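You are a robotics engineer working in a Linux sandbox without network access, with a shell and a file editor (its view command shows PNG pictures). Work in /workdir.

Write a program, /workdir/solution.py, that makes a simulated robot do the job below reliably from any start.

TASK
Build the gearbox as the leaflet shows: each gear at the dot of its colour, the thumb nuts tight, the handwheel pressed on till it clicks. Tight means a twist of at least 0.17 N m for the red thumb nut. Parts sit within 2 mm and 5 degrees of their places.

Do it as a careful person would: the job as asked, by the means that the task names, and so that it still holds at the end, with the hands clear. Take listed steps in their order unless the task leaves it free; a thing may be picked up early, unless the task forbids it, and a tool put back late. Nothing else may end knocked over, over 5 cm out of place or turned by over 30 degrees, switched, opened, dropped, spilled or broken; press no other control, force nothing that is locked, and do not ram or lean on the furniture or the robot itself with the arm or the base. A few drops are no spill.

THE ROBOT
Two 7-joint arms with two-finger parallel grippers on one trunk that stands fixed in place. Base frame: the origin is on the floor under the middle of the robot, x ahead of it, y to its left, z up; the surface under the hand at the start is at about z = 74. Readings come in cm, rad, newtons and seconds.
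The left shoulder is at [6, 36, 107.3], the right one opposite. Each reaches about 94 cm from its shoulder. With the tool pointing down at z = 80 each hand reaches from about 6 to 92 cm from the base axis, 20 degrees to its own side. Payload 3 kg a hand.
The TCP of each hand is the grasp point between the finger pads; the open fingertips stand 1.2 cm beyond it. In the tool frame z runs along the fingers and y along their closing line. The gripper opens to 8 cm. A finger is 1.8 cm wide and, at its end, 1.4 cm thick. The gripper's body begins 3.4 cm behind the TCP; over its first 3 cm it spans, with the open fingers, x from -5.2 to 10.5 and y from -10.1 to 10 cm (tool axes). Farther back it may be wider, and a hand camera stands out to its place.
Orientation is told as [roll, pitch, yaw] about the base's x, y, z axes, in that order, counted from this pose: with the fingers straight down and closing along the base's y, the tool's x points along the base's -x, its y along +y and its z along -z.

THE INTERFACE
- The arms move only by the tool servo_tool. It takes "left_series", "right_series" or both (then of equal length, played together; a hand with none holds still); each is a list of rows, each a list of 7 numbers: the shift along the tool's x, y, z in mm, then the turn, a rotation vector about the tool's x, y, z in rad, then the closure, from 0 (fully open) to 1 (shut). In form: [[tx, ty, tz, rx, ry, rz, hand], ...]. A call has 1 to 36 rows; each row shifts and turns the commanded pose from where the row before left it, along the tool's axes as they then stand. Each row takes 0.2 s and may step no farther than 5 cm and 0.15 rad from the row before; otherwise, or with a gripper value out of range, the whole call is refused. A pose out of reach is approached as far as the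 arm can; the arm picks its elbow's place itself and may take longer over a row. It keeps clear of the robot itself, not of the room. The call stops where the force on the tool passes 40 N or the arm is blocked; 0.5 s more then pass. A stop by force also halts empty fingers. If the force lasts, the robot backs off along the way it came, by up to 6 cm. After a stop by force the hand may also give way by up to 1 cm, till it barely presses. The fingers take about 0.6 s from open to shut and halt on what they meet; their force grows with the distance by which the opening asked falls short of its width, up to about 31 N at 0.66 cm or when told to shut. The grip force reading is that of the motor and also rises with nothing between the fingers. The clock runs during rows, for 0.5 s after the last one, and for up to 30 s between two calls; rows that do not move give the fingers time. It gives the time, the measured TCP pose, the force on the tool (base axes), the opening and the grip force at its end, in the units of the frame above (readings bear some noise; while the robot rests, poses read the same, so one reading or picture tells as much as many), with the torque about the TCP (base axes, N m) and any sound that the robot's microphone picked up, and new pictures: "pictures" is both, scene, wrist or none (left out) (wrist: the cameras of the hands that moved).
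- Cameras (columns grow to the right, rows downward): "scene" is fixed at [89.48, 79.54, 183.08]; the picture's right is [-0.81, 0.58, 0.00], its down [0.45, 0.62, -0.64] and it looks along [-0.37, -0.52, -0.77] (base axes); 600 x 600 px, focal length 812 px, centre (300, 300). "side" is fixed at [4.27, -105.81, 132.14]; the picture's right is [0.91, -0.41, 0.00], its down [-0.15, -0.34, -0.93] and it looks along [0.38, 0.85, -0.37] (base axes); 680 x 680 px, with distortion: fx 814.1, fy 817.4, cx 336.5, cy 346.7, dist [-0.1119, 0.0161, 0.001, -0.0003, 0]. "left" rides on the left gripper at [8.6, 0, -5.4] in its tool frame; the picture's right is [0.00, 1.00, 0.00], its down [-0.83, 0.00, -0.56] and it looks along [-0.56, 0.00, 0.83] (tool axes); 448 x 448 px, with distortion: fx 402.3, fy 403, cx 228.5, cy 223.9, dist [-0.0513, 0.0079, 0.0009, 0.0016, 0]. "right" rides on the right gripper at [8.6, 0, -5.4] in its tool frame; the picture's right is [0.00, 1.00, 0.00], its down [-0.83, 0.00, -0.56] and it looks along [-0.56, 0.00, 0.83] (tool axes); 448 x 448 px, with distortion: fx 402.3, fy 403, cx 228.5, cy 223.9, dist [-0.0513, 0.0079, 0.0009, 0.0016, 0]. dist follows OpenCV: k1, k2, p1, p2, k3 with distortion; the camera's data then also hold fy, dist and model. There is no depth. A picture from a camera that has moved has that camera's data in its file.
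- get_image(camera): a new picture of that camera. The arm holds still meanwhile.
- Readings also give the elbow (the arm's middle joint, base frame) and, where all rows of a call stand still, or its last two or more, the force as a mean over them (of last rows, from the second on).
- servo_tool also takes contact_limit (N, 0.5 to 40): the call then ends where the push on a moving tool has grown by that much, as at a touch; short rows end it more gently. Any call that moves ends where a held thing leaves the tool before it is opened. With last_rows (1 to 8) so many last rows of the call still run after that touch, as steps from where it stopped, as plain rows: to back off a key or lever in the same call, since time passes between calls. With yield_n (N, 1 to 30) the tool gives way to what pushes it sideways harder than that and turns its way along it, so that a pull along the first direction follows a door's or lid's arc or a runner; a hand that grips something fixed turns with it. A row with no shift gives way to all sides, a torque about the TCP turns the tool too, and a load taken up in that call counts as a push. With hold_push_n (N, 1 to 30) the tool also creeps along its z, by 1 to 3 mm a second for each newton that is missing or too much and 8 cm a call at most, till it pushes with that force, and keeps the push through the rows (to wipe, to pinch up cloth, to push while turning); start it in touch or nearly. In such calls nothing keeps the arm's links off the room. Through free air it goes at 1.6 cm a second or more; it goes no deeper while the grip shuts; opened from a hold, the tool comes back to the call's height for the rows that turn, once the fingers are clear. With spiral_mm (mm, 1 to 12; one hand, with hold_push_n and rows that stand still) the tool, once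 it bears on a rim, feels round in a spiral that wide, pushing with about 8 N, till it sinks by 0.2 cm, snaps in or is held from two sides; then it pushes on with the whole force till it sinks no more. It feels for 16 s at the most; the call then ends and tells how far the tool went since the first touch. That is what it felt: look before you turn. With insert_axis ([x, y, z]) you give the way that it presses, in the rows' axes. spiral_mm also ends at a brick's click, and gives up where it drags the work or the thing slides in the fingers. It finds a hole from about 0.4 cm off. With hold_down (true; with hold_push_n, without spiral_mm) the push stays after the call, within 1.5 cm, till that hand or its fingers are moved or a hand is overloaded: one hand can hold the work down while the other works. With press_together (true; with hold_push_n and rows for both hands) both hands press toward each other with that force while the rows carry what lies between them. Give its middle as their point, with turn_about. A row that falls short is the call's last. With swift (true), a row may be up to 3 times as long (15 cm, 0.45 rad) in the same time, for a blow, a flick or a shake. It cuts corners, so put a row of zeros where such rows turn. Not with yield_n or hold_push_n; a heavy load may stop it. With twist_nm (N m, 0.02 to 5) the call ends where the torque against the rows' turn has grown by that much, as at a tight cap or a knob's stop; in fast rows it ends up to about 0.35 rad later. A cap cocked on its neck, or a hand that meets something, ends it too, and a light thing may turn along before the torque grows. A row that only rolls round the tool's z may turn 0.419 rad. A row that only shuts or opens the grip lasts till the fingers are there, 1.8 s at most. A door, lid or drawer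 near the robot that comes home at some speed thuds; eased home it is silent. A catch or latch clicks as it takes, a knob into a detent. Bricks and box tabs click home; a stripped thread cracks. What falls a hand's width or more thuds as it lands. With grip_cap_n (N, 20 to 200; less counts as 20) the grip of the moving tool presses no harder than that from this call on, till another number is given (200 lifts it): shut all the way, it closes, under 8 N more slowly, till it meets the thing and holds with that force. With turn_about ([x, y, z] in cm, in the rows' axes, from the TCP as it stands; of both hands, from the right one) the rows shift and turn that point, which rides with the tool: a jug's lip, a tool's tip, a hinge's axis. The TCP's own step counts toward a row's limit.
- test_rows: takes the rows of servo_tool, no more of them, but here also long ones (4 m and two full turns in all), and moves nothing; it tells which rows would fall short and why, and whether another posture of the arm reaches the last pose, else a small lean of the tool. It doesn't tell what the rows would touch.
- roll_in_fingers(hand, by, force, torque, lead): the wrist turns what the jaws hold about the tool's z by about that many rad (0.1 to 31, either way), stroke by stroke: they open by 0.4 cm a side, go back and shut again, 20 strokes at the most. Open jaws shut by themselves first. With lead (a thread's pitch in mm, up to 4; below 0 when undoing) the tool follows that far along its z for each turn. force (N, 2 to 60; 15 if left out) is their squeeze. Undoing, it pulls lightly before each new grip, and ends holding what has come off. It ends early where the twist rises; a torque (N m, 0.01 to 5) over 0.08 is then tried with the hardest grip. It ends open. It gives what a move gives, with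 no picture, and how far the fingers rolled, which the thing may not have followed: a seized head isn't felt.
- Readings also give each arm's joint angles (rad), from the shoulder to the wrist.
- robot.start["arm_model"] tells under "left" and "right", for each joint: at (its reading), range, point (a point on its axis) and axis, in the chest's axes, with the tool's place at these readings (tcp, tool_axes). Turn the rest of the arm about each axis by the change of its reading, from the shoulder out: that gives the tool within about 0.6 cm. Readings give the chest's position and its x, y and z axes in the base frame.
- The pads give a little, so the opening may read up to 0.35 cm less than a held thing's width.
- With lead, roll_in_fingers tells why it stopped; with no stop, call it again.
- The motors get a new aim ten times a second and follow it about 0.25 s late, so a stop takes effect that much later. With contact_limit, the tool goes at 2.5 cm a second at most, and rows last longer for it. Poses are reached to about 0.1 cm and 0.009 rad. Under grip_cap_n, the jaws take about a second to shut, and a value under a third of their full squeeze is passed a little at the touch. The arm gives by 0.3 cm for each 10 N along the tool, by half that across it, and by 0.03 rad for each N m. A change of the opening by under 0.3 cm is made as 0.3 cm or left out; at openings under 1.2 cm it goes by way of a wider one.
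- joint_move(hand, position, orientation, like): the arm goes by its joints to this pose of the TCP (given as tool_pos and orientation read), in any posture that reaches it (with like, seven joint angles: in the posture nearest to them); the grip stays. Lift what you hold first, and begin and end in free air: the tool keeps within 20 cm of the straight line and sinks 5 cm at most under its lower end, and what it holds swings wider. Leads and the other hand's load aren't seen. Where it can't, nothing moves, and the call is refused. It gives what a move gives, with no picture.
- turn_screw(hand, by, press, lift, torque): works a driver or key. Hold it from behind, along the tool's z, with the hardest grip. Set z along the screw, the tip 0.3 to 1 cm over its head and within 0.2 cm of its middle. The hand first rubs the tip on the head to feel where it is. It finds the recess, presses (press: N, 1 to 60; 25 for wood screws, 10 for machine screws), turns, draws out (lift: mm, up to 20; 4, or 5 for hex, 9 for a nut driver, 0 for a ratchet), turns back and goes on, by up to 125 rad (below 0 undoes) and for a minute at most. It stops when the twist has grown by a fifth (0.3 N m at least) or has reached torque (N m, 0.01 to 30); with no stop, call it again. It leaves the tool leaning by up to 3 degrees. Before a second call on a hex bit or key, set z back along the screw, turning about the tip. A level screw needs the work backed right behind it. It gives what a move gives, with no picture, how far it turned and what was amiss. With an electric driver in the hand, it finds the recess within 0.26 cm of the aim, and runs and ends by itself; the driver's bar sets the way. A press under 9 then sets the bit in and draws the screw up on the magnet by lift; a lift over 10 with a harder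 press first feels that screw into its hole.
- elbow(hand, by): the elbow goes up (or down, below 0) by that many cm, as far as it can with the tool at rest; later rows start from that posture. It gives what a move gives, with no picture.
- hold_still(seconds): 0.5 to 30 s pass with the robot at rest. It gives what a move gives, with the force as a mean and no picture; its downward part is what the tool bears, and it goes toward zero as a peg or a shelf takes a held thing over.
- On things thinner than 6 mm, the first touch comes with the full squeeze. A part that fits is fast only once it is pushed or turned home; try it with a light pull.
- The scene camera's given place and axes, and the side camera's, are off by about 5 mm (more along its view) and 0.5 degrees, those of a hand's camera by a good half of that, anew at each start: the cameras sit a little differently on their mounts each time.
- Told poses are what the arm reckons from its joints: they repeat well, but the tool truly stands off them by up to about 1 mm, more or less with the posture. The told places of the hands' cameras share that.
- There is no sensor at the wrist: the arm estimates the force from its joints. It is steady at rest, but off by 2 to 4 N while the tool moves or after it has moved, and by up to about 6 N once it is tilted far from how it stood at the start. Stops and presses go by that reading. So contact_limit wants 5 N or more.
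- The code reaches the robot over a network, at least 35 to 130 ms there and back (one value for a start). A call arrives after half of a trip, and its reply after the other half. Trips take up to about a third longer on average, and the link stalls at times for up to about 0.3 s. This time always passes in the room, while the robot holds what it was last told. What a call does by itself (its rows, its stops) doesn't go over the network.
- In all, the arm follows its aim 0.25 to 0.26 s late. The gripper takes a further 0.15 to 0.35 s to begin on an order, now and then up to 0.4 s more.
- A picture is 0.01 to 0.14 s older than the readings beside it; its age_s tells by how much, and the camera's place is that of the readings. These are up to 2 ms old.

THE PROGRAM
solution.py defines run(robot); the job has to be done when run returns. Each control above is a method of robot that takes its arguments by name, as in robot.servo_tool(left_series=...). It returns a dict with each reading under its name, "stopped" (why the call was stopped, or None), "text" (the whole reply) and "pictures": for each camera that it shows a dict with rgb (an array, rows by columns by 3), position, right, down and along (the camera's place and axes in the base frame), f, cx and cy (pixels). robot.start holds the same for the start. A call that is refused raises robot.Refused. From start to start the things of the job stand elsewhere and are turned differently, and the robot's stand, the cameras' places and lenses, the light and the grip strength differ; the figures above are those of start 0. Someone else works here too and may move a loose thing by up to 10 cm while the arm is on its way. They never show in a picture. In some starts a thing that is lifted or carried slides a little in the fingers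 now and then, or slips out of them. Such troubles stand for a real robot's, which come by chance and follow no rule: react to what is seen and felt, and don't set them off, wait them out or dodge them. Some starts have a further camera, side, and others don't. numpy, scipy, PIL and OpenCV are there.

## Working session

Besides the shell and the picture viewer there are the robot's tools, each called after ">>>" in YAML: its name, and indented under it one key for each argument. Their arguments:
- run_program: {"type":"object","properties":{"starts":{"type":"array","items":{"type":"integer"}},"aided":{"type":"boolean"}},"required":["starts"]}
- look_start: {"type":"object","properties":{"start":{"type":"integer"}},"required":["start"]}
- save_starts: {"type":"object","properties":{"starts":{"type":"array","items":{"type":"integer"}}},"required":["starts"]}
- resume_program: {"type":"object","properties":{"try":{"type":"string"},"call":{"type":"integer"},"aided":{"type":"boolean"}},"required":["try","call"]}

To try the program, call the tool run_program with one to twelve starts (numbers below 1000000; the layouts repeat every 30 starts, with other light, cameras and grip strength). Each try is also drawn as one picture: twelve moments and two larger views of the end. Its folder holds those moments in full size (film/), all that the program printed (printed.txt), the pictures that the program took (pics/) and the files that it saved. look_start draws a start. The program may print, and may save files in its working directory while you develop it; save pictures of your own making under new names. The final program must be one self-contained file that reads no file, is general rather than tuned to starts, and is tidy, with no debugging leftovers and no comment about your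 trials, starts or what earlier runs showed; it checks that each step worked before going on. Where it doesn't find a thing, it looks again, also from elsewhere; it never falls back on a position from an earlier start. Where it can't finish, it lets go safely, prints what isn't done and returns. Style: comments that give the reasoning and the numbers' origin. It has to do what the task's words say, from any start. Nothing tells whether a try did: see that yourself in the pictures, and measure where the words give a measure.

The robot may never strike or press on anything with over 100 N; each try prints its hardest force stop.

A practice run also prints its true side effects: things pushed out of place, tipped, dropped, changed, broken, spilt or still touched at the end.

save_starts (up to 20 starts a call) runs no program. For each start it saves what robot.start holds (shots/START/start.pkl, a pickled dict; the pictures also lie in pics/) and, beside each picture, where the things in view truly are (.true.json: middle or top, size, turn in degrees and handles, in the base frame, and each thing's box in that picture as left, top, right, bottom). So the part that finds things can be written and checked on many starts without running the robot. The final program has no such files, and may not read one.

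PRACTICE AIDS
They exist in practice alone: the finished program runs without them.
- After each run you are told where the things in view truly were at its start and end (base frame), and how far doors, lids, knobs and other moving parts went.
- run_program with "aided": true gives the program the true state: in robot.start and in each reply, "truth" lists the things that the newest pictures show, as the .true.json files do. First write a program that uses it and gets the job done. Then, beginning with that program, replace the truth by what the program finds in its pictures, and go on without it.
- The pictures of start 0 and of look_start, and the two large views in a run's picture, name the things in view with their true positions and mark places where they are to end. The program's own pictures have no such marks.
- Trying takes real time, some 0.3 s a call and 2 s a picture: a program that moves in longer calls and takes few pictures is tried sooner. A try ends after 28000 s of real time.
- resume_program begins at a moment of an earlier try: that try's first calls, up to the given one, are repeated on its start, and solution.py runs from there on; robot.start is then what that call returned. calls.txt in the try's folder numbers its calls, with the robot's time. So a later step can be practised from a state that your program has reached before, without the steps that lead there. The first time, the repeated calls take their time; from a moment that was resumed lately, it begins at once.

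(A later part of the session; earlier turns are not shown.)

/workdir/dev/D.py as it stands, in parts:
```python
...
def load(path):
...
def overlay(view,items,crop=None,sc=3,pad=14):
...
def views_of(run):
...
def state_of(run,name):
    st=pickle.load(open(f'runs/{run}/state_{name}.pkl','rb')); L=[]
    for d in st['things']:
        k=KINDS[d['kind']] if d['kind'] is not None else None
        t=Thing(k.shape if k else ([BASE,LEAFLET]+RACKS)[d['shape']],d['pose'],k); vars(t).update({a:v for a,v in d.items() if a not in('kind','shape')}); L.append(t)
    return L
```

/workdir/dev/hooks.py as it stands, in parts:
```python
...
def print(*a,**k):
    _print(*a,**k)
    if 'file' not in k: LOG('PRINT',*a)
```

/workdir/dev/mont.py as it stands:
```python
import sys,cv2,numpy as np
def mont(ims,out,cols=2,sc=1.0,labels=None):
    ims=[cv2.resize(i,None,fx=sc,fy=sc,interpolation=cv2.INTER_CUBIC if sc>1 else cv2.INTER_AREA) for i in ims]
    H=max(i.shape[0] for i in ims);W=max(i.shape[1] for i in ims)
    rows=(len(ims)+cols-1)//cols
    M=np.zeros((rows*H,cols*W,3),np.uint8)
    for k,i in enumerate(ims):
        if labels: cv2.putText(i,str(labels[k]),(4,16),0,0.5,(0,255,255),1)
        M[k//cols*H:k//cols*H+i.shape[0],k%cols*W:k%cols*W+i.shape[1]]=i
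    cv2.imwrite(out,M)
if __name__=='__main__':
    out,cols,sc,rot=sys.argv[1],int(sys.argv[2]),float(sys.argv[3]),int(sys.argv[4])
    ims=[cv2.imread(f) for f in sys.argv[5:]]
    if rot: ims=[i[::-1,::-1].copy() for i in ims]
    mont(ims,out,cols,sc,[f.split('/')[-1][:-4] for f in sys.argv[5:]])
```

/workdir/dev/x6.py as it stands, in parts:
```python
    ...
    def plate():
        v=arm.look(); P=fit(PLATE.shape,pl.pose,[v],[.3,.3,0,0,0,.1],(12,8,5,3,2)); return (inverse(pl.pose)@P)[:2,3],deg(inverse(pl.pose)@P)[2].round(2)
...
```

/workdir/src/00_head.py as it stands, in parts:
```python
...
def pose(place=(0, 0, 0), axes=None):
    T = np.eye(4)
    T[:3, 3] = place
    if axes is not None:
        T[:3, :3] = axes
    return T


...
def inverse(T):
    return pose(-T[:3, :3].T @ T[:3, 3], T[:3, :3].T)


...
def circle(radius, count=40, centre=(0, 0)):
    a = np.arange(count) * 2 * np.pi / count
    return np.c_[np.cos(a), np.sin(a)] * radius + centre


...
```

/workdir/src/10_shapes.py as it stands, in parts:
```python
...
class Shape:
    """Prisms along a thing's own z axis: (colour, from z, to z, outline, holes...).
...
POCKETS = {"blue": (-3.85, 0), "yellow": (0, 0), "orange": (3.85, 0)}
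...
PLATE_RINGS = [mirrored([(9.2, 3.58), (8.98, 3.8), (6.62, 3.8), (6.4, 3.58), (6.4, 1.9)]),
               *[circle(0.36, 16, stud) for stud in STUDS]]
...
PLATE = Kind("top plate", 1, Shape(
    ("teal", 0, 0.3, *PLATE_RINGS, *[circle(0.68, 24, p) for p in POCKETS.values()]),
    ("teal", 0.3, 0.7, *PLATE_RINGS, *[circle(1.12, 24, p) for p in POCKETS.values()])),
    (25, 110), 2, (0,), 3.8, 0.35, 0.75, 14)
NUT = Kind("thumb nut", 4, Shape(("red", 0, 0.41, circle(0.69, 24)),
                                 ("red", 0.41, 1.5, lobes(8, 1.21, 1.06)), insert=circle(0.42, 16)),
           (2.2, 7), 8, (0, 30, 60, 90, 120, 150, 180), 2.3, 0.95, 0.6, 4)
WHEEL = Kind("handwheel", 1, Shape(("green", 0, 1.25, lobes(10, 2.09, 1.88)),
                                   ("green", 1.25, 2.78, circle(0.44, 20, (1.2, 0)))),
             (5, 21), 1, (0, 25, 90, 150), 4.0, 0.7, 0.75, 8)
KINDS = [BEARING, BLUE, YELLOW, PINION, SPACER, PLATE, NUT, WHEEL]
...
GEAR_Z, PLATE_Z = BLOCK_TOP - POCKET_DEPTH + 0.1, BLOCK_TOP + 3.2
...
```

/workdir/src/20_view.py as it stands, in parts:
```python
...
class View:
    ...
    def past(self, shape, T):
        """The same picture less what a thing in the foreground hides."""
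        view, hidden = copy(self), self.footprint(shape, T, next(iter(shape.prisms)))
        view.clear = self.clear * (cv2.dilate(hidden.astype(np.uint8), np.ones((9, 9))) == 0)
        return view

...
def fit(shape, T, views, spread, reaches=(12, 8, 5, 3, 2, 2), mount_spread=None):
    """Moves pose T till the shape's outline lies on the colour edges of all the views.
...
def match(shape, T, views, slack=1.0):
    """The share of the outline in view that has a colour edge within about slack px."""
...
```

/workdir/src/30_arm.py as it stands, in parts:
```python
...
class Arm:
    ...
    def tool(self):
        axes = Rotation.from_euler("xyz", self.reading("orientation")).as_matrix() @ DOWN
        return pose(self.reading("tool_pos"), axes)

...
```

View /workdir/v/a.png

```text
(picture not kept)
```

```bash
cd /workdir; grep -n "roll_" runs/018_start9/log.txt | head -8 | sed -E 's/ +/ /g' | cut -c1-420; echo; n=$(grep "PICKED.*handwheel" runs/018_start9/log.txt | tail -1 | sed -E 's/\[([0-9]+)\].*/\1/'); dev/calls 018_start9 $n 2000 170 | cut -c1-200
```

```text
812:[604] roll_ r 0 {'by': 25, 'lead': 1.0, 'torque': 0.25} t 960.0 p [70.81, 4.58, 81.67] [-0.002, -0.002, -1.455] F [-3.2, 0.5, 1.0] T [-0.14, -0.51, 0.03] w 3.52 0.1 fingers rolled: 18.85 | strokes: 7
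813:[605] roll_ r 0 {'by': 25, 'lead': 1.0, 'torque': 0.25} t 1021.4 p [70.81, 4.56, 81.4] [-0.014, -0.002, -1.286] F [-0.7, -0.4, 1.3] T [-0.01, -0.41, -0.08] w 3.52 0.0 fingers rolled: 15.533 | strokes: 6
814:[606] roll_ r 0 {'by': 25, 'lead': 1.0, 'torque': 0.25} t 1054.8 p [70.83, 4.56, 81.41] [0.005, 0.002, 1.445] F [-0.6, 0.6, 0.3] T [-0.12, -0.2, -0.1] w 3.52 0.1 fingers rolled: 3.211 | strokes: 4 | stopped: the twist at the wrist rose to the torque asked for
846:[628] roll_ r 0 {'by': 25, 'lead': 1.0, 'torque': 0.25} t 1145.8 p [55.04, -0.7, 81.57] [0.009, 0.003, -1.651] F [0.3, -1.1, 1.2] T [0.14, -0.18, -0.09] w 3.53 0.1 fingers rolled: 19.024 | strokes: 7
847:[629] roll_ r 0 {'by': 25, 'lead': 1.0, 'torque': 0.25} t 1206.8 p [55.02, -0.68, 81.4] [0.0, -0.01, -1.663] F [-0.4, -1.1, 0.2] T [0.16, -0.22, -0.13] w 3.53 0.0 fingers rolled: 15.708 | strokes: 6
848:[630] roll_ r 0 {'by': 25, 'lead': 1.0, 'torque': 0.25} t 1233.1 p [55.08, -0.78, 81.34] [-0.007, -0.007, -0.885] F [-1.0, -1.6, 0.5] T [0.14, -0.36, 0.06] w 3.53 0.1 fingers rolled: 2.601 | strokes: 3 | stopped: the twist at the wrist rose to the torque asked for
939:[706] roll_ r 0 {'by': 25, 'lead': 1.0, 'torque': 0.25} t 1391.9 p [70.69, -1.04, 82.03] [0.012, -0.001, -1.632] F [-1.3, -0.8, 0.0] T [0.14, -0.46, 0.0] w 3.52 0.0 fingers rolled: 19.024 | strokes: 7
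940:[707] roll_ r 0 {'by': 25, 'lead': 1.0, 'torque': 0.25} t 1453.2 p [70.72, -1.06, 81.68] [0.0, -0.016, -1.471] F [-1.2, -1.3, 0.8] T [0.14, -0.31, 0.03] w 3.52 0.0 fingers rolled: 15.533 | strokes: 6

[751] look right pick<g
[751] REGARD [-0.03 0.03 0.81] by [-0. 0.03 0.02] [ 0. -0. -0.1] like 0.96
[751] PICKED right handwheel pitch 0 [-0. 0. 0.75] 3.98
[752] servo r 4 t 1691.4 p [49.35, -10.1, 89.07] [0.002, 0.0, 1.339] F [-0.9, -1.0, 0.7] w 3.98 41.1 
[753] joint r 0 t 1693.9 p [58.7, 1.71, 89.03] [0.0, 0.0, 0.141] F [0.0, -0.4, 0.0] w 3.98 40.7 
[754] servo r 1 t 1694.7 p [58.75, 1.64, 87.75] [0.0, 0.0, 0.141] F [-0.9, -0.5, 1.0] w 3.98 41.1 
[755] look right sight_seat<lower
[755] REGARD [-0.03 0.04 0.81] by [-0. 0.01 0. ] [ 0. -0. -0.] like 0.98
[755] TRACK [-0.05 -0.03 0. ] -0.1
[755] LEAN [0.03 0.04 0. ]
[756] servo r 2 {'cl': 10} t 1697.1 p [58.65, 1.64, 83.35] [0.0, 0.002, 0.143] F [0.3, -0.2, 1.5] w 3.97 40.6 
[757] servo r 8 {'cl': 8} t 1699.5 p [58.73, 1.68, 82.06] [0.0, 0.002, 0.143] F [-0.4, -1.2, 2.3] w 3.97 41.2 STOP8 touch
[757] SINK handwheel True [0.08 0.05 0.31]
[758] servo r 1 t 1700.5 p [58.6, 1.65, 82.06] [0.0, 0.002, 0.143] F [-0.3, -2.0, 1.0] w 4.97 0.0 
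[759] servo r 3 t 1701.6 p [58.62, 1.65, 88.04] [0.0, 0.002, 0.143] F [-1.0, -0.7, 0.7] w 4.97 0.0 
[760] look right press<secure
[760] TRACK [0.04 0. 0. ] 0.1
[761] servo r 1 t 1702.9 p [58.63, 1.67, 88.04] [0.0, 0.002, 0.143] F [-0.9, -0.7, 0.8] w 1.17 0.0 
[762] joint r 0 t 1704.6 p [58.74, 1.61, 87.69] [0.0, 0.002, 0.799] F [-0.3, -0.9, 1.2] w 1.17 0.0 
[763] servo r 2 {'cl': 10} t 1706.5 p [58.72, 1.72, 84.36] [0.0, 0.002, 0.797] F [-2.2, -1.4, 2.4] w 1.17 0.1 
[764] servo r 1 t 1707.2 p [58.71, 1.71, 84.35] [0.0, 0.002, 0.797] F [-2.2, -1.5, 2.2] w 1.17 0.0 
[765] servo r 8 {'cl': 8} t 1709.6 p [58.75, 1.76, 83.09] [-0.002, -0.003, 0.803] F [-1.0, 0.1, 3.0] w 1.17 0.1 STOP8 touch
[766] servo r 9 {'hp': 29, } t 1711.9 p [58.75, 1.73, 82.93] [-0.003, -0.012, 0.803] F [-2.8, -4.0, 28.4] w 1.17 0.0 heard: snap
[767] servo r 5 {'hp': 3, } t 1713.5 p [58.71, 1.71, 82.97] [-0.002, -0.004, 0.803] F [-0.3, -2.4, 3.1] w 1.17 0.0 
[768] servo r 4 {'hp': 29, 'spiral_mm': 1.5, } t 1730.4 p [58.79, 1.72, 82.96] [0.002, -0.007, 0.792] F [-3.0, 0.0, 9.3] w 1.19 0.6 the right tool went since the first to
[769] servo r 5 {'hp': 3, } t 1732.0 p [58.76, 1.64, 83.0] [0.003, -0.007, 0.801] F [0.1, -0.5, 1.7] w 1.19 0.5 
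[770] servo r 4 {'hp': 29, 'spiral_mm': 3, } t 1749.1 p [58.59, 1.51, 82.96] [0.005, -0.012, 0.771] F [0.2, 3.7, 9.0] w 1.19 0.7 the right tool went since the first touch
[770] PRESSED handwheel [-0.119 -0.158 0.275] 
[771] servo r 5 {'hp': 3, } t 1750.7 p [58.49, 1.36, 82.99] [0.002, -0.007, 0.789] F [-0.3, -1.3, 2.9] w 1.18 0.3 
[772] servo r 3 t 1751.8 p [58.69, 1.67, 89.66] [-0.003, 0.004, 0.798] F [-1.3, -1.6, 0.8] w 1.17 0.1 
[773] servo r 1 t 1753.0 p [58.74, 1.72, 89.68] [-0.005, 0.004, 0.798] F [-0.3, -0.6, 1.6] w 5.97 0.0 
[774] look right check<fill
[775] joint r 0 t 1755.3 p [53.79, 2.62, 94.92] [0.0, -0.066, -0.164] F [-0.4, -1.1, 1.6] w 5.97 0.0 
[776] look right view<check
[776] TRACK [ 0.05 -0.02 0. ] -0.0
[776] SITS handwheel [-0.023 0.035 0.269] 0.7 0.97 0.93
[776] PRINT Trying again: the handwheel is not in its seat.
[777] joint r 0 t 1758.2 p [35.92, -52.07, 108.02] [-0.002, -0.002, 0.0] F [1.0, -1.1, 2.0] w 5.97 0.1 
[778] joint l 0 t 1761.2 p [60.76, 52.24, 106.7] [0.0, 0.246, 0.004] F [-0.4, 0.2, 1.2] w 4.16 0.0 
[779] look left sweep<take_stock
[780] joint l 0 t 1763.1 p [44.72, 52.27, 106.75] [0.002, 0.246, 0.004] F [1.4, 0.3, 1.1] w 4.16 0.1 
[781] look left sweep<take_stock
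[782] joint l 0 t 1765.4 p [28.83, 52.16, 106.72] [0.0, 0.246, 0.002] F [1.0, 1.5, 1.4] w 4.16 0.0 
[783] look left sweep<take_stock
[784] joint l 0 t 1767.2 p [28.79, 34.11, 106.7] [0.0, 0.248, 0.004] F [1.0, 1.3, 0.5] w 4.16 0.1 
[785] look left sweep<take_stock
[786] joint l 0 t 1769.2 p [44.83, 34.21, 106.77] [-0.002, 0.248, 0.004] F [0.2, 0.2, 0.8] w 4.16 0.0 
[787] look left sweep<take_stock
[788] joint l 0 t 1770.9 p [60.86, 34.18, 106.75] [-0.001, 0.25, 0.004] F [-0.1, -1.3, 0.5] w 4.16 0.1 
[789] look left sweep<take_stock
[790] joint l 0 t 1773.0 p [60.76, 16.27, 106.65] [0.0, 0.248, -0.002] F [2.0, 1.1, -0.1] w 4.16 0.1 
[791] look left sweep<take_stock
[792] joint l 0 t 1775.5 p [44.77, 16.25, 106.76] [0.0, 0.248, -0.002] F [2.1, 0.2, 0.2] w 4.16 0.0 
[793] look left sweep<take_stock
[794] joint l 0 t 1777.0 p [28.82, 16.15, 106.67] [0.0, 0.246, -0.002] F [3.4, 0.6, 0.2] w 4.16 0.1 
[795] look left sweep<take_stock
[796] joint l 0 t 1779.6 p [36.06, 52.0, 108.01] [0.0, -0.002, -0.002] F [1.4, -0.4, -0.2] w 4.16 0.1 
[797] joint r 0 t 1782.5 p [60.94, -37.9, 107.09] [-0.002, 0.25, 0.0] F [-0.2, -0.9, 2.0] w 5.97 0.1 
[798] look right sweep<take_stock
[799] joint r 0 t 1785.1 p [45.02, -37.84, 107.06] [-0.002, 0.252, 0.0] F [-2.0, -3.0, 2.1] w 5.97 0.1 
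[800] look right sweep<take_stock
[801] joint r 0 t 1786.9 p [29.0, -37.81, 107.05] [-0.002, 0.248, -0.002] F [-0.2, -1.7, 1.7] w 5.97 0.1 
[802] look right sweep<take_stock
[803] joint r 0 t 1788.7 p [28.99, -19.83, 107.06] [-0.004, 0.245, 0.0] F [-1.9, -2.2, 0.6] w 5.97 0.1 
[804] look right sweep<take_stock
[805] joint r 0 t 1791.0 p [44.91, -19.84, 107.08] [0.0, 0.248, 0.002] F [-2.3, -1.6, 0.3] w 5.97 0.0 
[806] look right sweep<take_stock
[807] joint r 0 t 1792.7 p [60.96, -19.88, 107.04] [0.0, 0.25, 0.002] F [-1.6, -1.0, 0.1] w 5.97 0.0 
[808] look right sweep<take_stock
[809] joint r 0 t 1794.9 p [61.04, -1.93, 107.02] [0.0, 0.248, 0.0] F [-1.3, -0.7, 0.5] w 5.97 0.0 
[810] look right sweep<take_stock
[811] joint r 0 t 1797.4 p [45.05, -1.91, 107.08] [0.0, 0.248, 0.002] F [-0.8, -0.9, -0.2] w 5.97 0.1 
[812] look right sweep<take_stock
[813] joint r 0 t 1798.9 p [29.03, -1.9, 107.08] [0.001, 0.246, 0.0] F [-0.5, -2.8, -0.1] w 5.97 0.0 
[814] look right sweep<take_stock
[814] STOCK [('bearing', 0), ('blue gear', 0), ('yellow gear', 0), ('orange pinion', 0), ('spacer', 0), ('top plate', 0), ('thumb nut', 0), ('handwheel', 1)] [0. 0. 0.]
[815] joint r 0 t 1806.1 p [55.14, 0.99, 92.84] [0.002, -0.098, 0.216] F [-0.8, -0.8, 2.0] w 5.97 0.1 
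[816] look right view<inspect
[817] joint r 0 t 1809.0 p [58.55, -2.09, 92.85] [0.002, -0.101, 1.543] F [-0.9, -0.6, 0.7] w 5.97 0.1 
[818] look right view<inspect
[818] INSPECT right handwheel [58.73 1.72 81.84] lean 0
[818] TRACK [-0.05 -0.01 0. ] -0.0
[819] look right press<secure
[819] TRACK [-0.03 -0.02 0. ] 0.1
[820] servo r 1 t 1811.1 p [58.57, -2.11, 92.89] [0.0, -0.101, 1.543] F [-0.6, 0.2, 0.5] w 1.16 0.0 
[821] joint r 0 t 1812.8 p [58.74, 1.65, 87.75] [0.002, 0.0, 1.098] F [-1.0, -0.8, 0.6] w 1.16 0.1 
[822] servo r 2 {'cl': 10} t 1814.7 p [58.67, 1.6, 84.28] [0.002, 0.0, 1.098] F [-1.5, -1.5, 0.6] w 1.16 0.0 
[823] servo r 8 {'cl': 8} t 1817.1 p [58.71, 1.59, 82.98] [0.002, 0.0, 1.089] F [0.6, -0.2, 1.7] w 1.16 0.2 STOP8 touch
[824] servo r 9 {'hp': 29, } t 1819.5 p [58.71, 1.62, 82.93] [-0.004, -0.009, 1.089] F [-4.0, -5.7, 30.9] w 1.16 0.2 
[825] servo r 5 {'hp': 3, } t 1821.0 p [58.71, 1.62, 82.97] [0.002, 0.0, 1.089] F [-0.4, -2.4, 3.9] w 1.16 0.1 
[826] servo r 4 {'hp': 29, 'spiral_mm': 1.5, } t 1838.0 p [58.66, 1.58, 82.97] [-0.009, -0.003, 1.087] F [0.2, -0.5, 7.9] w 1.17 0.7 the right tool went since the first t
[827] servo r 5 {'hp': 3, } t 1839.5 p [58.66, 1.56, 82.98] [-0.009, -0.001, 1.087] F [0.5, -0.9, 3.4] w 1.17 0.7 
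[828] servo r 4 {'hp': 29, 'spiral_mm': 3, } t 1856.5 p [58.28, 2.04, 82.96] [-0.005, 0.005, 1.07] F [-3.9, -7.3, 8.7] w 1.17 0.1 the right tool went since the first touc
[828] PRESSED handwheel [-0.396 0.425 0.275] 
[829] servo r 5 {'hp': 3, } t 1858.1 p [58.31, 2.33, 82.99] [-0.003, 0.004, 1.079] F [0.4, -1.6, 0.7] w 1.16 0.0 
[830] servo r 3 t 1859.2 p [58.58, 1.59, 89.67] [-0.002, -0.004, 1.094] F [-0.2, -0.9, -1.1] w 1.16 0.1 
[831] servo r 1 t 1860.8 p [58.63, 1.58, 89.69] [0.0, -0.004, 1.094] F [-0.7, -1.0, 0.7] w 6.01 0.1 
[832] look right check<fill
[833] joint r 0 t 1863.0 p [53.67, 1.1, 94.93] [-0.001, -0.068, 0.134] F [-0.7, -1.2, 1.9] w 6.01 0.0 
[834] look right view<check
[834] TRACK [0.07 0.03 0. ] -0.2
[834] SITS handwheel [0.06 0.053 0.165] 1.2 0.91 0.75
[834] FILLED 18 handwheel cpu 11
[835] joint r 0 t 1865.8 p [35.97, -51.97, 108.01] [0.003, -0.005, 0.002] F [-0.8, -1.6, 1.2] w 6.01 0.0 
[835] PRINT The gearbox is built.
```

```bash
cd /workdir && cat runs/01[678]_*/log.txt | grep -o "heard: .*" | cut -c1-60 | sort | uniq -c; grep -h "heard" runs/018_*/log.txt | sed -E "s/'insert_axis': \[[^]]*\],? ?//; s/ +/ /g" | cut -c1-220 | head; grep -h "SITS\|PRESSED" runs/018_start9/log.txt runs/018_start13/log.txt | cut -c1-100 | awk 'NR<=0 || /nut|wheel|bearing/' | head -60
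```

```text
      2 heard: snap
      1 heard: thud | stopped (left hand): the held thing left the t
      1 heard: thud | stopped (right hand): the held thing left the 
      1 heard: thud | stopped in row 3 (left hand): the held thing l
[725] servo r 9 {'hold_push_n': 29, } t 1740.4 p [62.6, 4.71, 82.86] [-0.014, 0.0, 2.114] F [-3.6, 0.8, 28.9] T [-0.12, 0.35, 0.34] w 1.19 0.1 heard: snap
[766] servo r 9 {'hold_push_n': 29, } t 1711.9 p [58.75, 1.73, 82.93] [-0.003, -0.012, 0.803] F [-2.8, -4.0, 28.4] T [0.22, 0.02, -0.11] w 1.17 0.0 heard: snap
[118] PRESSED bearing [-0.018 -0.038 -0.031] 
[124] SITS bearing [ 0.01  -0.02   0.016] 0.1 0.89 0.95
[149] PRESSED bearing [ 0.079 -0.05  -0.041] 
[155] SITS bearing [ 0.038 -0.052 -0.103] 0.6 0.91 0.96
[203] PRESSED bearing [ 0.019  0.018 -0.035] 
[209] SITS bearing [ 0.033  0.023 -0.117] 0.5 0.91 0.97
[487] PRESSED bearing [ 0.138 -0.039 -0.051] 
[493] SITS bearing [ 0.131 -0.096 -0.181] 1.2 0.9 0.95
[542] PRESSED bearing [ 0.012  0.007 -0.051] 
[548] SITS bearing [ 0.038 -0.034 -0.06 ] 0.6 0.9 0.97
[579] PRESSED bearing [ 0.028 -0.049 -0.001] 
[585] SITS bearing [-0.017  0.009 -0.059] 2.6 0.68 0.63
[611] SITS thumb nut [-0.096  0.013 -0.083] 0.5 0.95 0.94
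[635] SITS thumb nut [ 0.016  0.05  -0.098] 0.4 0.93 0.9
[713] SITS thumb nut [ 0.026  0.031 -0.051] 0.6 0.95 0.94
[739] SITS thumb nut [ 0.038  0.029 -0.099] 0.7 0.93 0.89
[770] PRESSED handwheel [-0.119 -0.158  0.275] 
[776] SITS handwheel [-0.023  0.035  0.269] 0.7 0.97 0.93
[828] PRESSED handwheel [-0.396  0.425  0.275] 
[834] SITS handwheel [0.06  0.053 0.165] 1.2 0.91 0.75
[101] PRESSED bearing [ 0.089 -0.03  -0.038] 
[107] SITS bearing [ 0.027 -0.041 -0.05 ] 0.5 0.95 0.99
[135] PRESSED bearing [ 0.095 -0.085 -0.028] 
[141] SITS bearing [ 0.039 -0.035 -0.082] 0.3 0.91 0.97
[186] PRESSED bearing [ 0.059 -0.066 -0.058] 
[192] SITS bearing [ 0.058 -0.061 -0.127] 0.9 0.87 0.93
[410] PRESSED bearing [ 0.109 -0.026 -0.048] 
[416] SITS bearing [ 0.011 -0.074 -0.029] 0.6 0.9 0.95
[446] PRESSED bearing [ 0.114 -0.015 -0.058] 
[452] SITS bearing [ 0.052 -0.072 -0.071] 1.1 0.92 0.97
[485] PRESSED bearing [ 0.121  0.004 -0.048] 
[491] SITS bearing [ 0.064 -0.077 -0.11 ] 0.9 0.67 0.63
[567] SITS thumb nut [-0.067  0.08   0.003] 1.1 0.94 0.94
[593] SITS thumb nut [-0.022  0.088 -0.093] 0.1 0.95 0.92
[617] SITS thumb nut [ 0.007  0.073 -0.053] 1.4 0.93 0.9
[643] SITS thumb nut [-0.066  0.417 -0.123] 0.8 0.95 0.93
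[698] SITS thumb nut [-0.073  0.092 -0.063] 1.1 0.91 0.84
[725] PRESSED handwheel [0.002 0.071 0.207] 
[731] SITS handwheel [0.025 0.093 0.213] 0.4 0.98 0.95
```

```bash
cd /workdir && cat > dev/t.py <<'E'
exec(open('dev/D.py').read())
for run in ('018_start13','018_start9'):
    V=views_of(run)
    for st in (13,14,15,16,17):
        n0=pickle.load(open(f'runs/{run}/state_{st}.pkl','rb'))['n']; n1=pickle.load(open(f'runs/{run}/state_{st+1}.pkl','rb'))['n']
        L=state_of(run,str(st)); L1=state_of(run,str(st+1)); plate=[t for t in state_of(run,'13') if t.kind is PLATE][0]
        W=[v for v in V if n0<v.n<=n1 and ('check' in v.tag or 'sight' in v.tag or 'press' in v.tag)]
        for v in W:
            LL=L1 if 'sight' not in v.tag else L
            if v.load: v=v.past([k for k in KINDS if k.name==v.load][0].shape,v.tool@v.grasp)
            m=v
            for t in LL:
                if t.fitted and t.kind in (NUT,WHEEL): m=m.past(t.shape,t.pose)
            out=[]
            for w in (v,m):
                T=fit(plate.shape,plate.pose,[w],[0.3,0.3,0,0,0,0.02],(14,8,5,3,2)); out+=[(inverse(plate.pose)@T)[:2,3].round(2),round(match(plate.shape,T,[w],1.5),2)]
            print(run[4:],v.n,v.tag[:6],*out)
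E
python dev/t.py
```

```text
start13 506 sight_ [-0.04 -0.16] 0.83 [-0.04 -0.16] 0.83
start13 565 check< [-0.17 -0.24] 0.68 [-0.17 -0.23] 0.76
start13 567 view<c [-0.14 -0.26] 0.71 [-0.17 -0.26] 0.81
start13 583 sight_ [-0.16 -0.24] 0.8 [-0.16 -0.24] 0.8
start13 591 check< [-0.11 -0.22] 0.6 [-0.12 -0.22] 0.68
start13 593 view<c [-0.14 -0.15] 0.74 [-0.14 -0.15] 0.8
start13 607 sight_ [-0.13 -0.2 ] 0.65 [-0.12 -0.2 ] 0.83
start13 615 check< [-0.17 -0.2 ] 0.51 [-0.17 -0.2 ] 0.65
start13 617 view<c [-0.21 -0.2 ] 0.7 [-0.19 -0.2 ] 0.79
start13 631 sight_ [-0.17 -0.14] 0.57 [-0.17 -0.14] 0.64
start13 641 check< [-0.18 -0.19] 0.59 [-0.19 -0.19] 0.78
start13 643 view<c [-0.11 -0.16] 0.58 [-0.16 -0.16] 0.69
start13 696 check< [-0.24 -0.06] 0.63 [-0.25 -0.06] 0.76
start13 698 view<c [-0.24 -0.04] 0.56 [-0.23 -0.04] 0.67
start13 715 sight_ [-0.22 -0.16] 0.65 [-0.22 -0.16] 0.71
start13 720 press< [-0.36 -0.17] 0.44 [-0.36 -0.17] 0.67
start13 729 check< [-0.16 -0.14] 0.42 [-0.16 -0.14] 0.61
start13 731 view<c [-0.18 -0.16] 0.49 [-0.18 -0.16] 0.71
start9 600 sight_ [-0.03  0.02] 0.54 [-0.03  0.02] 0.54
start9 609 check< [-0.21 -0.06] 0.6 [-0.22 -0.06] 0.63
start9 611 view<c [ 0.03 -0.03] 0.54 [ 0.03 -0.03] 0.6
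start9 625 sight_ [-0.1  -0.05] 0.65 [-0.1  -0.05] 0.65
start9 633 check< [0.03 0.03] 0.55 [0.04 0.03] 0.62
start9 635 view<c [-0.03  0.06] 0.7 [-0.03  0.06] 0.8
start9 701 sight_ [-0.14  0.17] 0.68 [-0.13  0.17] 0.72
start9 711 check< [-0.22  0.31] 0.48 [-0.22  0.32] 0.58
start9 713 view<c [0.01 0.27] 0.52 [0.02 0.27] 0.62
start9 727 sight_ [0.12 0.18] 0.35 [0.12 0.18] 0.4
start9 737 check< [0.3  0.16] 0.51 [0.3  0.16] 0.64
start9 739 view<c [0.21 0.21] 0.58 [0.19 0.21] 0.79
start9 755 sight_ [0.27 0.22] 0.41 [0.27 0.22] 0.61
start9 760 press< [0.26 0.22] 0.37 [0.26 0.22] 0.72
start9 774 check< [0.21 0.23] 0.43 [0.22 0.22] 0.68
start9 776 view<c [0.22 0.26] 0.47 [0.21 0.26] 0.89
start9 819 press< [0.29 0.27] 0.55 [0.29 0.27] 0.79
start9 832 check< [0.2  0.23] 0.55 [0.2  0.23] 0.77
start9 834 view<c [0.27 0.25] 0.46 [0.27 0.25] 0.88
```

```bash
cd /workdir && cat > dev/t.py <<'E'
exec(open('dev/D.py').read())
run='018_start13'; V={v.n:v for v in views_of(run)}
W=[V[641],V[643]]; P=W[0].base@pose([0,0,PLATE_Z]); L=state_of(run,'17')
def masked(v):
    for t in L:
        if t.fitted and t.kind in (NUT,WHEEL): v=v.past(t.shape,t.pose)
    return v
ims=[]
for views in (W,[masked(v) for v in W]):
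  for reaches in ((14,8,5,3,2),(6,4,3,2)):
    T=fit(PLATE.shape,P,views,[0.3,0.3,0,0,0,0.02],reaches); print((inverse(P)@T)[:2,3].round(2),round(match(PLATE.shape,T,views,1.5),2))
    if reaches[0]==14: ims+=[overlay(v,[(PLATE.shape,T)],(0,0,448,448),1.3) for v in views]
mont(ims,'v/a.png',2,1.0,['']*4)
E
python dev/t.py
```

```text
[-0.33 -0.02] 0.44
[-0.07 -0.02] 0.55
[-0.34 -0.02] 0.55
[-0.04 -0.02] 0.71
```

View /workdir/v/a.png

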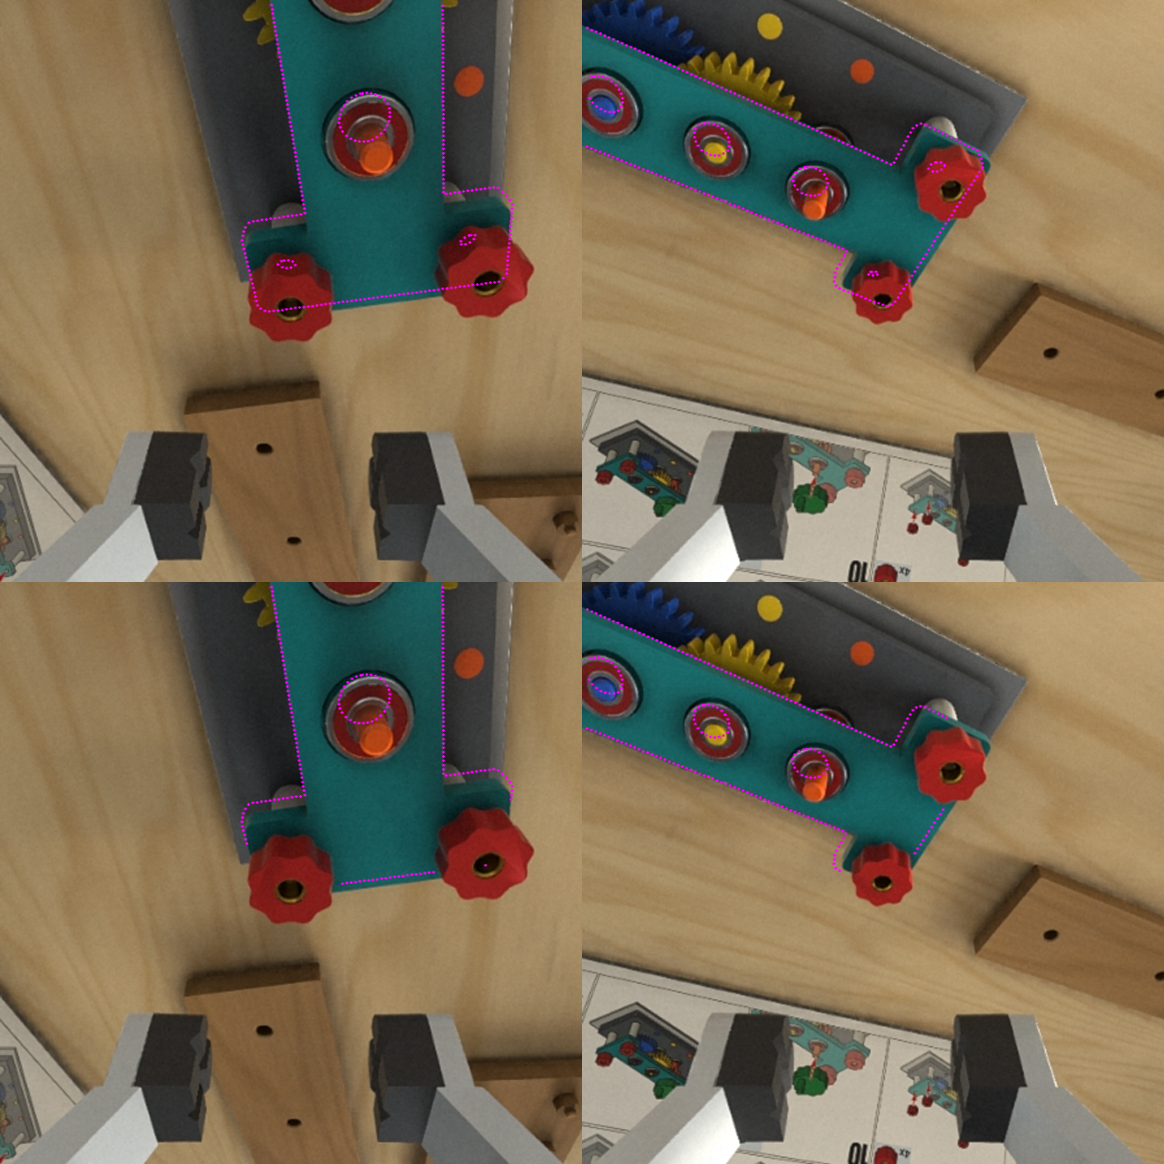

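```bash
cd /workdir && cat > dev/t.py <<'E'
exec(open('dev/D.py').read())
OUT=("teal",0,0.7,PLATE_RINGS[0])
seal=lambda p:("seal",0.98,0.98,circle(0.92,32,p),circle(0.6,24,p))
S1=Shape(OUT); S2=Shape(OUT,*[seal(p) for p in POCKETS.values()])
for run in ('018_start13','018_start9','018_start0','018_start5'):
    V=views_of(run); res=[]
    for st in range(10,18):
        try: n0=pickle.load(open(f'runs/{run}/state_{st}.pkl','rb'))['n']; n1=pickle.load(open(f'runs/{run}/state_{st+1}.pkl','rb'))['n']
        except FileNotFoundError: break
        L=state_of(run,str(st)); L1=state_of(run,str(st+1)); plate=[t for t in L if t.kind is PLATE][0]
        W=[v for v in V if n0<v.n<=n1 and ('check' in v.tag or 'sight' in v.tag or 'press' in v.tag)]
        for v in W:
            LL=L1 if 'sight' not in v.tag else L
            if v.load: v=v.past([k for k in KINDS if k.name==v.load][0].shape,v.tool@v.grasp)
            m=v
            for t in LL:
                if t.fitted and t.kind in (NUT,WHEEL): m=m.past(t.shape,t.pose)
            out=[]
            S3=Shape(OUT,*[seal(p) for p in list(POCKETS.values())[:st-10]])
            for S in (PLATE.shape,S1,S3):
                T=fit(S,plate.pose,[m],[0.3,0.3,0,0,0,0.02],(14,8,5,3,2)); out+=[*(inverse(plate.pose)@T)[:2,3].round(2),round(match(S,T,[m],1.5),2)]
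            if run=='018_start9': print(run[4:],st,v.n,v.tag[:6],np.array(out))
            res.append([st]+out)
    res=np.array(res); d=np.concatenate([res[res[:,0]==s][1:,1:]-res[res[:,0]==s][1:,1:].mean(0) for s in set(res[:,0])]); print(run,'scatter',d.std(0),'min match',res[:,3::3].min(0))
E
python dev/t.py
```

```text
018_start13 scatter [0.042 0.04  0.055 0.026 0.039 0.045 0.025 0.035 0.032] min match [0.57 0.77 0.74]
start9 10 469 sight_ [ 0.01  0.03  0.78 -0.05  0.03  0.9  -0.05  0.03  0.9 ]
start9 10 483 press< [ 0.07 -0.01  0.78  0.05 -0.01  0.93  0.05 -0.01  0.93]
start9 10 491 check< [-0.04  0.05  0.8  -0.07  0.06  0.94 -0.07  0.06  0.94]
start9 10 493 view<c [0.   0.13 0.86 0.   0.13 0.94 0.   0.13 0.94]
start9 11 528 sight_ [-0.03 -0.01  0.77 -0.02 -0.01  0.92 -0.03 -0.    0.91]
start9 11 538 press< [-0.05 -0.08  0.73 -0.04 -0.08  0.9  -0.05 -0.07  0.9 ]
start9 11 546 check< [-0.05 -0.06  0.74 -0.05 -0.05  0.86 -0.05 -0.05  0.88]
start9 11 548 view<c [-0.07 -0.03  0.82 -0.06 -0.03  0.92 -0.06 -0.03  0.92]
start9 12 562 sight_ [-0.   -0.04  0.75 -0.   -0.04  0.91 -0.   -0.03  0.93]
start9 12 573 press< [ 0.   -0.01  0.71  0.01 -0.01  0.92 -0.   -0.01  0.92]
start9 12 583 check< [-0.01 -0.02  0.68  0.   -0.02  0.85 -0.01 -0.01  0.87]
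start9 12 585 view<c [ 0.   -0.    0.78  0.01 -0.    0.9   0.01  0.01  0.9 ]
start9 13 600 sight_ [-0.03  0.02  0.54 -0.06  0.02  0.55 -0.04  0.04  0.66]
start9 13 609 check< [-0.22 -0.06  0.63 -0.21 -0.06  0.78 -0.3  -0.03  0.63]
start9 13 611 view<c [ 0.03 -0.03  0.6  -0.18 -0.04  0.84 -0.18 -0.02  0.87]
start9 14 625 sight_ [ 0.16 -0.02  0.68  0.14 -0.02  0.85  0.14 -0.01  0.85]
start9 14 633 check< [0.29 0.08 0.66 0.3  0.07 0.74 0.34 0.07 0.67]
start9 14 635 view<c [0.23 0.1  0.8  0.25 0.1  0.93 0.26 0.11 0.87]
start9 15 701 sight_ [-0.12  0.12  0.7  -0.11  0.12  0.86 -0.16  0.13  0.8 ]
start9 15 711 check< [-0.19  0.27  0.61 -0.18  0.27  0.72 -0.18  0.28  0.79]
start9 15 713 view<c [ 0.03  0.23  0.62 -0.12  0.23  0.9  -0.12  0.23  0.87]
start9 16 727 sight_ [ 0.15 -0.1   0.42 -0.01 -0.12  0.61 -0.05 -0.08  0.73]
start9 16 737 check< [ 0.32 -0.12  0.66  0.33 -0.12  0.78  0.34 -0.12  0.73]
start9 16 739 view<c [ 0.24 -0.07  0.79  0.26 -0.07  0.95  0.27 -0.07  0.86]
start9 17 755 sight_ [0.06 0.03 0.54 0.07 0.03 0.55 0.09 0.03 0.63]
start9 17 760 press< [0.02 0.03 0.76 0.02 0.03 0.81 0.02 0.04 0.84]
start9 17 774 check< [-0.03  0.03  0.7  -0.02  0.03  0.75  0.    0.05  0.79]
start9 17 776 view<c [-0.02  0.07  0.89 -0.02  0.07  0.94 -0.02  0.08  0.93]
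start9 17 819 press< [0.05 0.08 0.8  0.05 0.08 0.87 0.05 0.08 0.91]
start9 17 832 check< [-0.04  0.04  0.78 -0.03  0.04  0.87 -0.02  0.06  0.89]
start9 17 834 view<c [0.02 0.06 0.88 0.04 0.06 0.92 0.03 0.07 0.92]
018_start9 scatter [0.056 0.027 0.051 0.029 0.027 0.059 0.034 0.026 0.058] min match [0.42 0.55 0.63]
018_start0 scatter [0.037 0.02  0.054 0.037 0.019 0.038 0.035 0.02  0.029] min match [0.63 0.79 0.79]
018_start5 scatter [0.026 0.027 0.048 0.044 0.027 0.06  0.023 0.024 0.038] min match [0.54 0.62 0.7 ]
```

```bash
cd /workdir && for r in 018_start0 018_start13 018_start5; do grep -B1 "roll_" runs/$r/log.txt | grep -v "^--" | sed -E "s/ +/ /g; s/, 'lead.*0.25//; s/ F \[.*w / w /" | cut -c1-150 | awk 'NR<=7'; echo; done; grep -c roll_ runs/018_*/log.txt; grep roll_ runs/018_start0/log.txt | tail -3 | sed -E "s/ +/ /g; s/, 'lead.*0.25//; s/ F \[.*w / w /" | cut -c1-170
```

```text
[589] SINK thumb nut True [-0.01 -0.04 0.62]
[590] roll_ r 0 {'by': 25} t 886.5 p [59.97, 13.52, 81.43] [0.007, 0.0, -1.412] w 3.53 0.1 fingers rolled: 19.199 | strokes: 7
[591] roll_ r 0 {'by': 25} t 946.5 p [59.97, 13.55, 81.15] [-0.005, -0.003, -1.246] w 3.53 0.0 fingers rolled: 15.533 | strokes: 6
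[592] roll_ r 0 {'by': 25} t 971.5 p [60.0, 13.47, 81.07] [-0.002, 0.002, -0.473] w 3.57 0.2 fingers rolled: 2.601 | strokes: 3 | stopped: the twist a
[616] SINK thumb nut True [-0.03 -0.05 0.61]
[617] roll_ r 0 {'by': 25} t 1061.7 p [65.06, -2.17, 81.45] [0.005, 0.016, -1.564] w 3.53 0.1 fingers rolled: 18.151 | strokes: 7
[618] roll_ r 0 {'by': 25} t 1122.2 p [65.01, -2.24, 81.13] [0.01, 0.005, -1.573] w 3.53 0.1 fingers rolled: 15.708 | strokes: 6

[508] SINK thumb nut True [-0.03 -0.03 0.58]
[509] roll_ r 0 {'by': 25} t 797.3 p [65.68, -6.64, 81.7] [-0.011, -0.007, -1.7] w 3.52 0.1 fingers rolled: 18.85 | strokes: 7
[510] roll_ r 0 {'by': 25} t 857.5 p [65.68, -6.64, 81.52] [-0.012, 0.005, -1.71] w 3.52 0.0 fingers rolled: 15.708 | strokes: 6
[511] roll_ r 0 {'by': 25} t 927.3 p [65.6, -6.57, 81.46] [0.003, -0.004, 1.232] w 3.56 0.1 fingers rolled: 9.338 | strokes: 8
[561] servo r 1 t 988.2 p [65.6, -6.77, 81.37] [0.0, -0.002, 1.145] w 2.2 30.8 
[562] roll_ r 0 {'by': 25} t 999.5 p [65.62, -6.75, 81.39] [0.005, 0.009, 1.115] w 3.52 0.1 fingers rolled: 0.017 | strokes: 2 | stopped: the twist at
[585] SINK thumb nut True [-0.03 0.04 0.6 ]

[549] SINK thumb nut True [0.03 0.01 0.52]
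[550] roll_ r 0 {'by': 25} t 847.2 p [58.08, -5.68, 81.64] [-0.009, 0.0, -1.88] w 3.53 0.1 fingers rolled: 19.199 | strokes: 7
[551] roll_ r 0 {'by': 25} t 908.4 p [58.08, -5.75, 81.35] [-0.002, 0.005, -1.89] w 3.52 0.0 fingers rolled: 15.708 | strokes: 6
[552] roll_ r 0 {'by': 25} t 933.5 p [58.11, -5.77, 81.31] [0.0, 0.002, -1.021] w 3.55 0.1 fingers rolled: 2.601 | strokes: 3 | stopped: the twist at 
[578] SINK thumb nut True [0.06 0.08 0.61]
[579] roll_ r 0 {'by': 25} t 1033.4 p [54.19, 10.31, 82.1] [-0.002, 0.005, -1.449] w 3.42 0.1 fingers rolled: 19.024 | strokes: 7
[580] roll_ r 0 {'by': 25} t 1094.9 p [54.14, 10.3, 81.74] [0.007, 0.007, -1.456] w 3.52 0.2 fingers rolled: 15.708 | strokes: 6

runs/018_start0/log.txt:31
runs/018_start13/log.txt:14
runs/018_start5/log.txt:9
runs/018_start9/log.txt:12
[665] roll_ r 0 {'by': 1.5707963267948966} t 1581.4 p [65.36, 13.27, 81.44] [-0.005, -0.007, -0.695] w 3.72 0.0 fingers rolled: 1.571 | strokes: 2
[666] roll_ r 0 {'by': 1.5707963267948966} t 1595.2 p [65.41, 13.28, 81.43] [-0.005, -0.01, -1.218] w 3.49 0.1 fingers rolled: 1.571 | strokes: 2
[667] roll_ r 0 {'by': 1.5707963267948966} t 1616.8 p [65.39, 13.26, 81.41] [-0.007, 0.002, -0.059] w 3.63 0.0 fingers rolled: 0.716 | strokes: 2 | stopped: the twist at 
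```

```bash
cd /workdir && dev/calls 018_start0 641 667 400 | grep -E "roll|servo" | sed -E "s/.* t ([0-9.]+) p \[([^]]*)\] \[[^,]*,[^,]*, ([^]]*)\].* w ([0-9.]+) [0-9.]+ (.*)/\1 \3 \5/" | cut -c1-70 | paste - - | column -t | cut -c1-170; grep -n "roll_in" runs/018_start0/calls.txt | sed -n '8,9p' | cut -c1-300
```

```text
644:644 1209.6 s roll_in_fingers
645:645 1230.9 s roll_in_fingersbash: column: command not found
```

```bash
cd /workdir && dev/calls 018_start0 639 667 400 | grep -E "roll|servo" | sed -E "s/.* t ([0-9.]+) p \[([^]]*)\] \[[^,]*,[^,]*, ([^]]*)\].* w ([0-9.]+) [0-9.]+ (.*)/\1 \3 \5/; s/fingers rolled: //; s/ . strokes:/ n/" | cut -c1-40 | paste - - - ; python - <<'E'
exec(open('/workdir/dev/D.py').read())
st=pickle.load(open('runs/018_start0/state_15.pkl','rb')); print(st['arms'][1]['model']['limits'])
E
```

```text
1184.3 0.904 	1187.1 0.904 	1188.8 0.904 STOP6 touch
1196.1 -0.67 1.571 n 2	1209.6 -1.197 1.571 n 2	1230.9 -0.679 1.571 n 2
1244.8 -1.197 1.571 n 2	1265.8 -0.675 1.571 n 2	1279.6 -1.202 1.571 n 2
1301.3 -0.682 1.571 n 2	1315.1 -1.201 1.571 n 2	1336.1 -0.675 1.571 n 2
1350.0 -1.201 1.571 n 2	1371.3 -0.679 1.571 n 2	1385.1 -1.208 1.571 n 2
1406.5 -0.689 1.571 n 2	1420.0 -1.213 1.571 n 2	1441.3 -0.688 1.571 n 2
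1455.2 -1.215 1.571 n 2	1476.5 -0.698 1.571 n 2	1490.3 -1.215 1.571 n 2
1511.7 -0.693 1.571 n 2	1525.5 -1.214 1.571 n 2	1546.8 -0.691 1.571 n 2
1560.4 -1.217 1.571 n 2	1581.4 -0.695 1.571 n 2	1595.2 -1.218 1.571 n 2
1616.8 -0.059 0.716 n 2 | stopped: the t		
[[-2.862  2.862]
 [-1.728  1.728]
 [-2.862  2.862]
 [ 0.105  3.037]
 [-2.862  2.862]
 [-0.576  3.124]
 [-3.648  2.077]]
```

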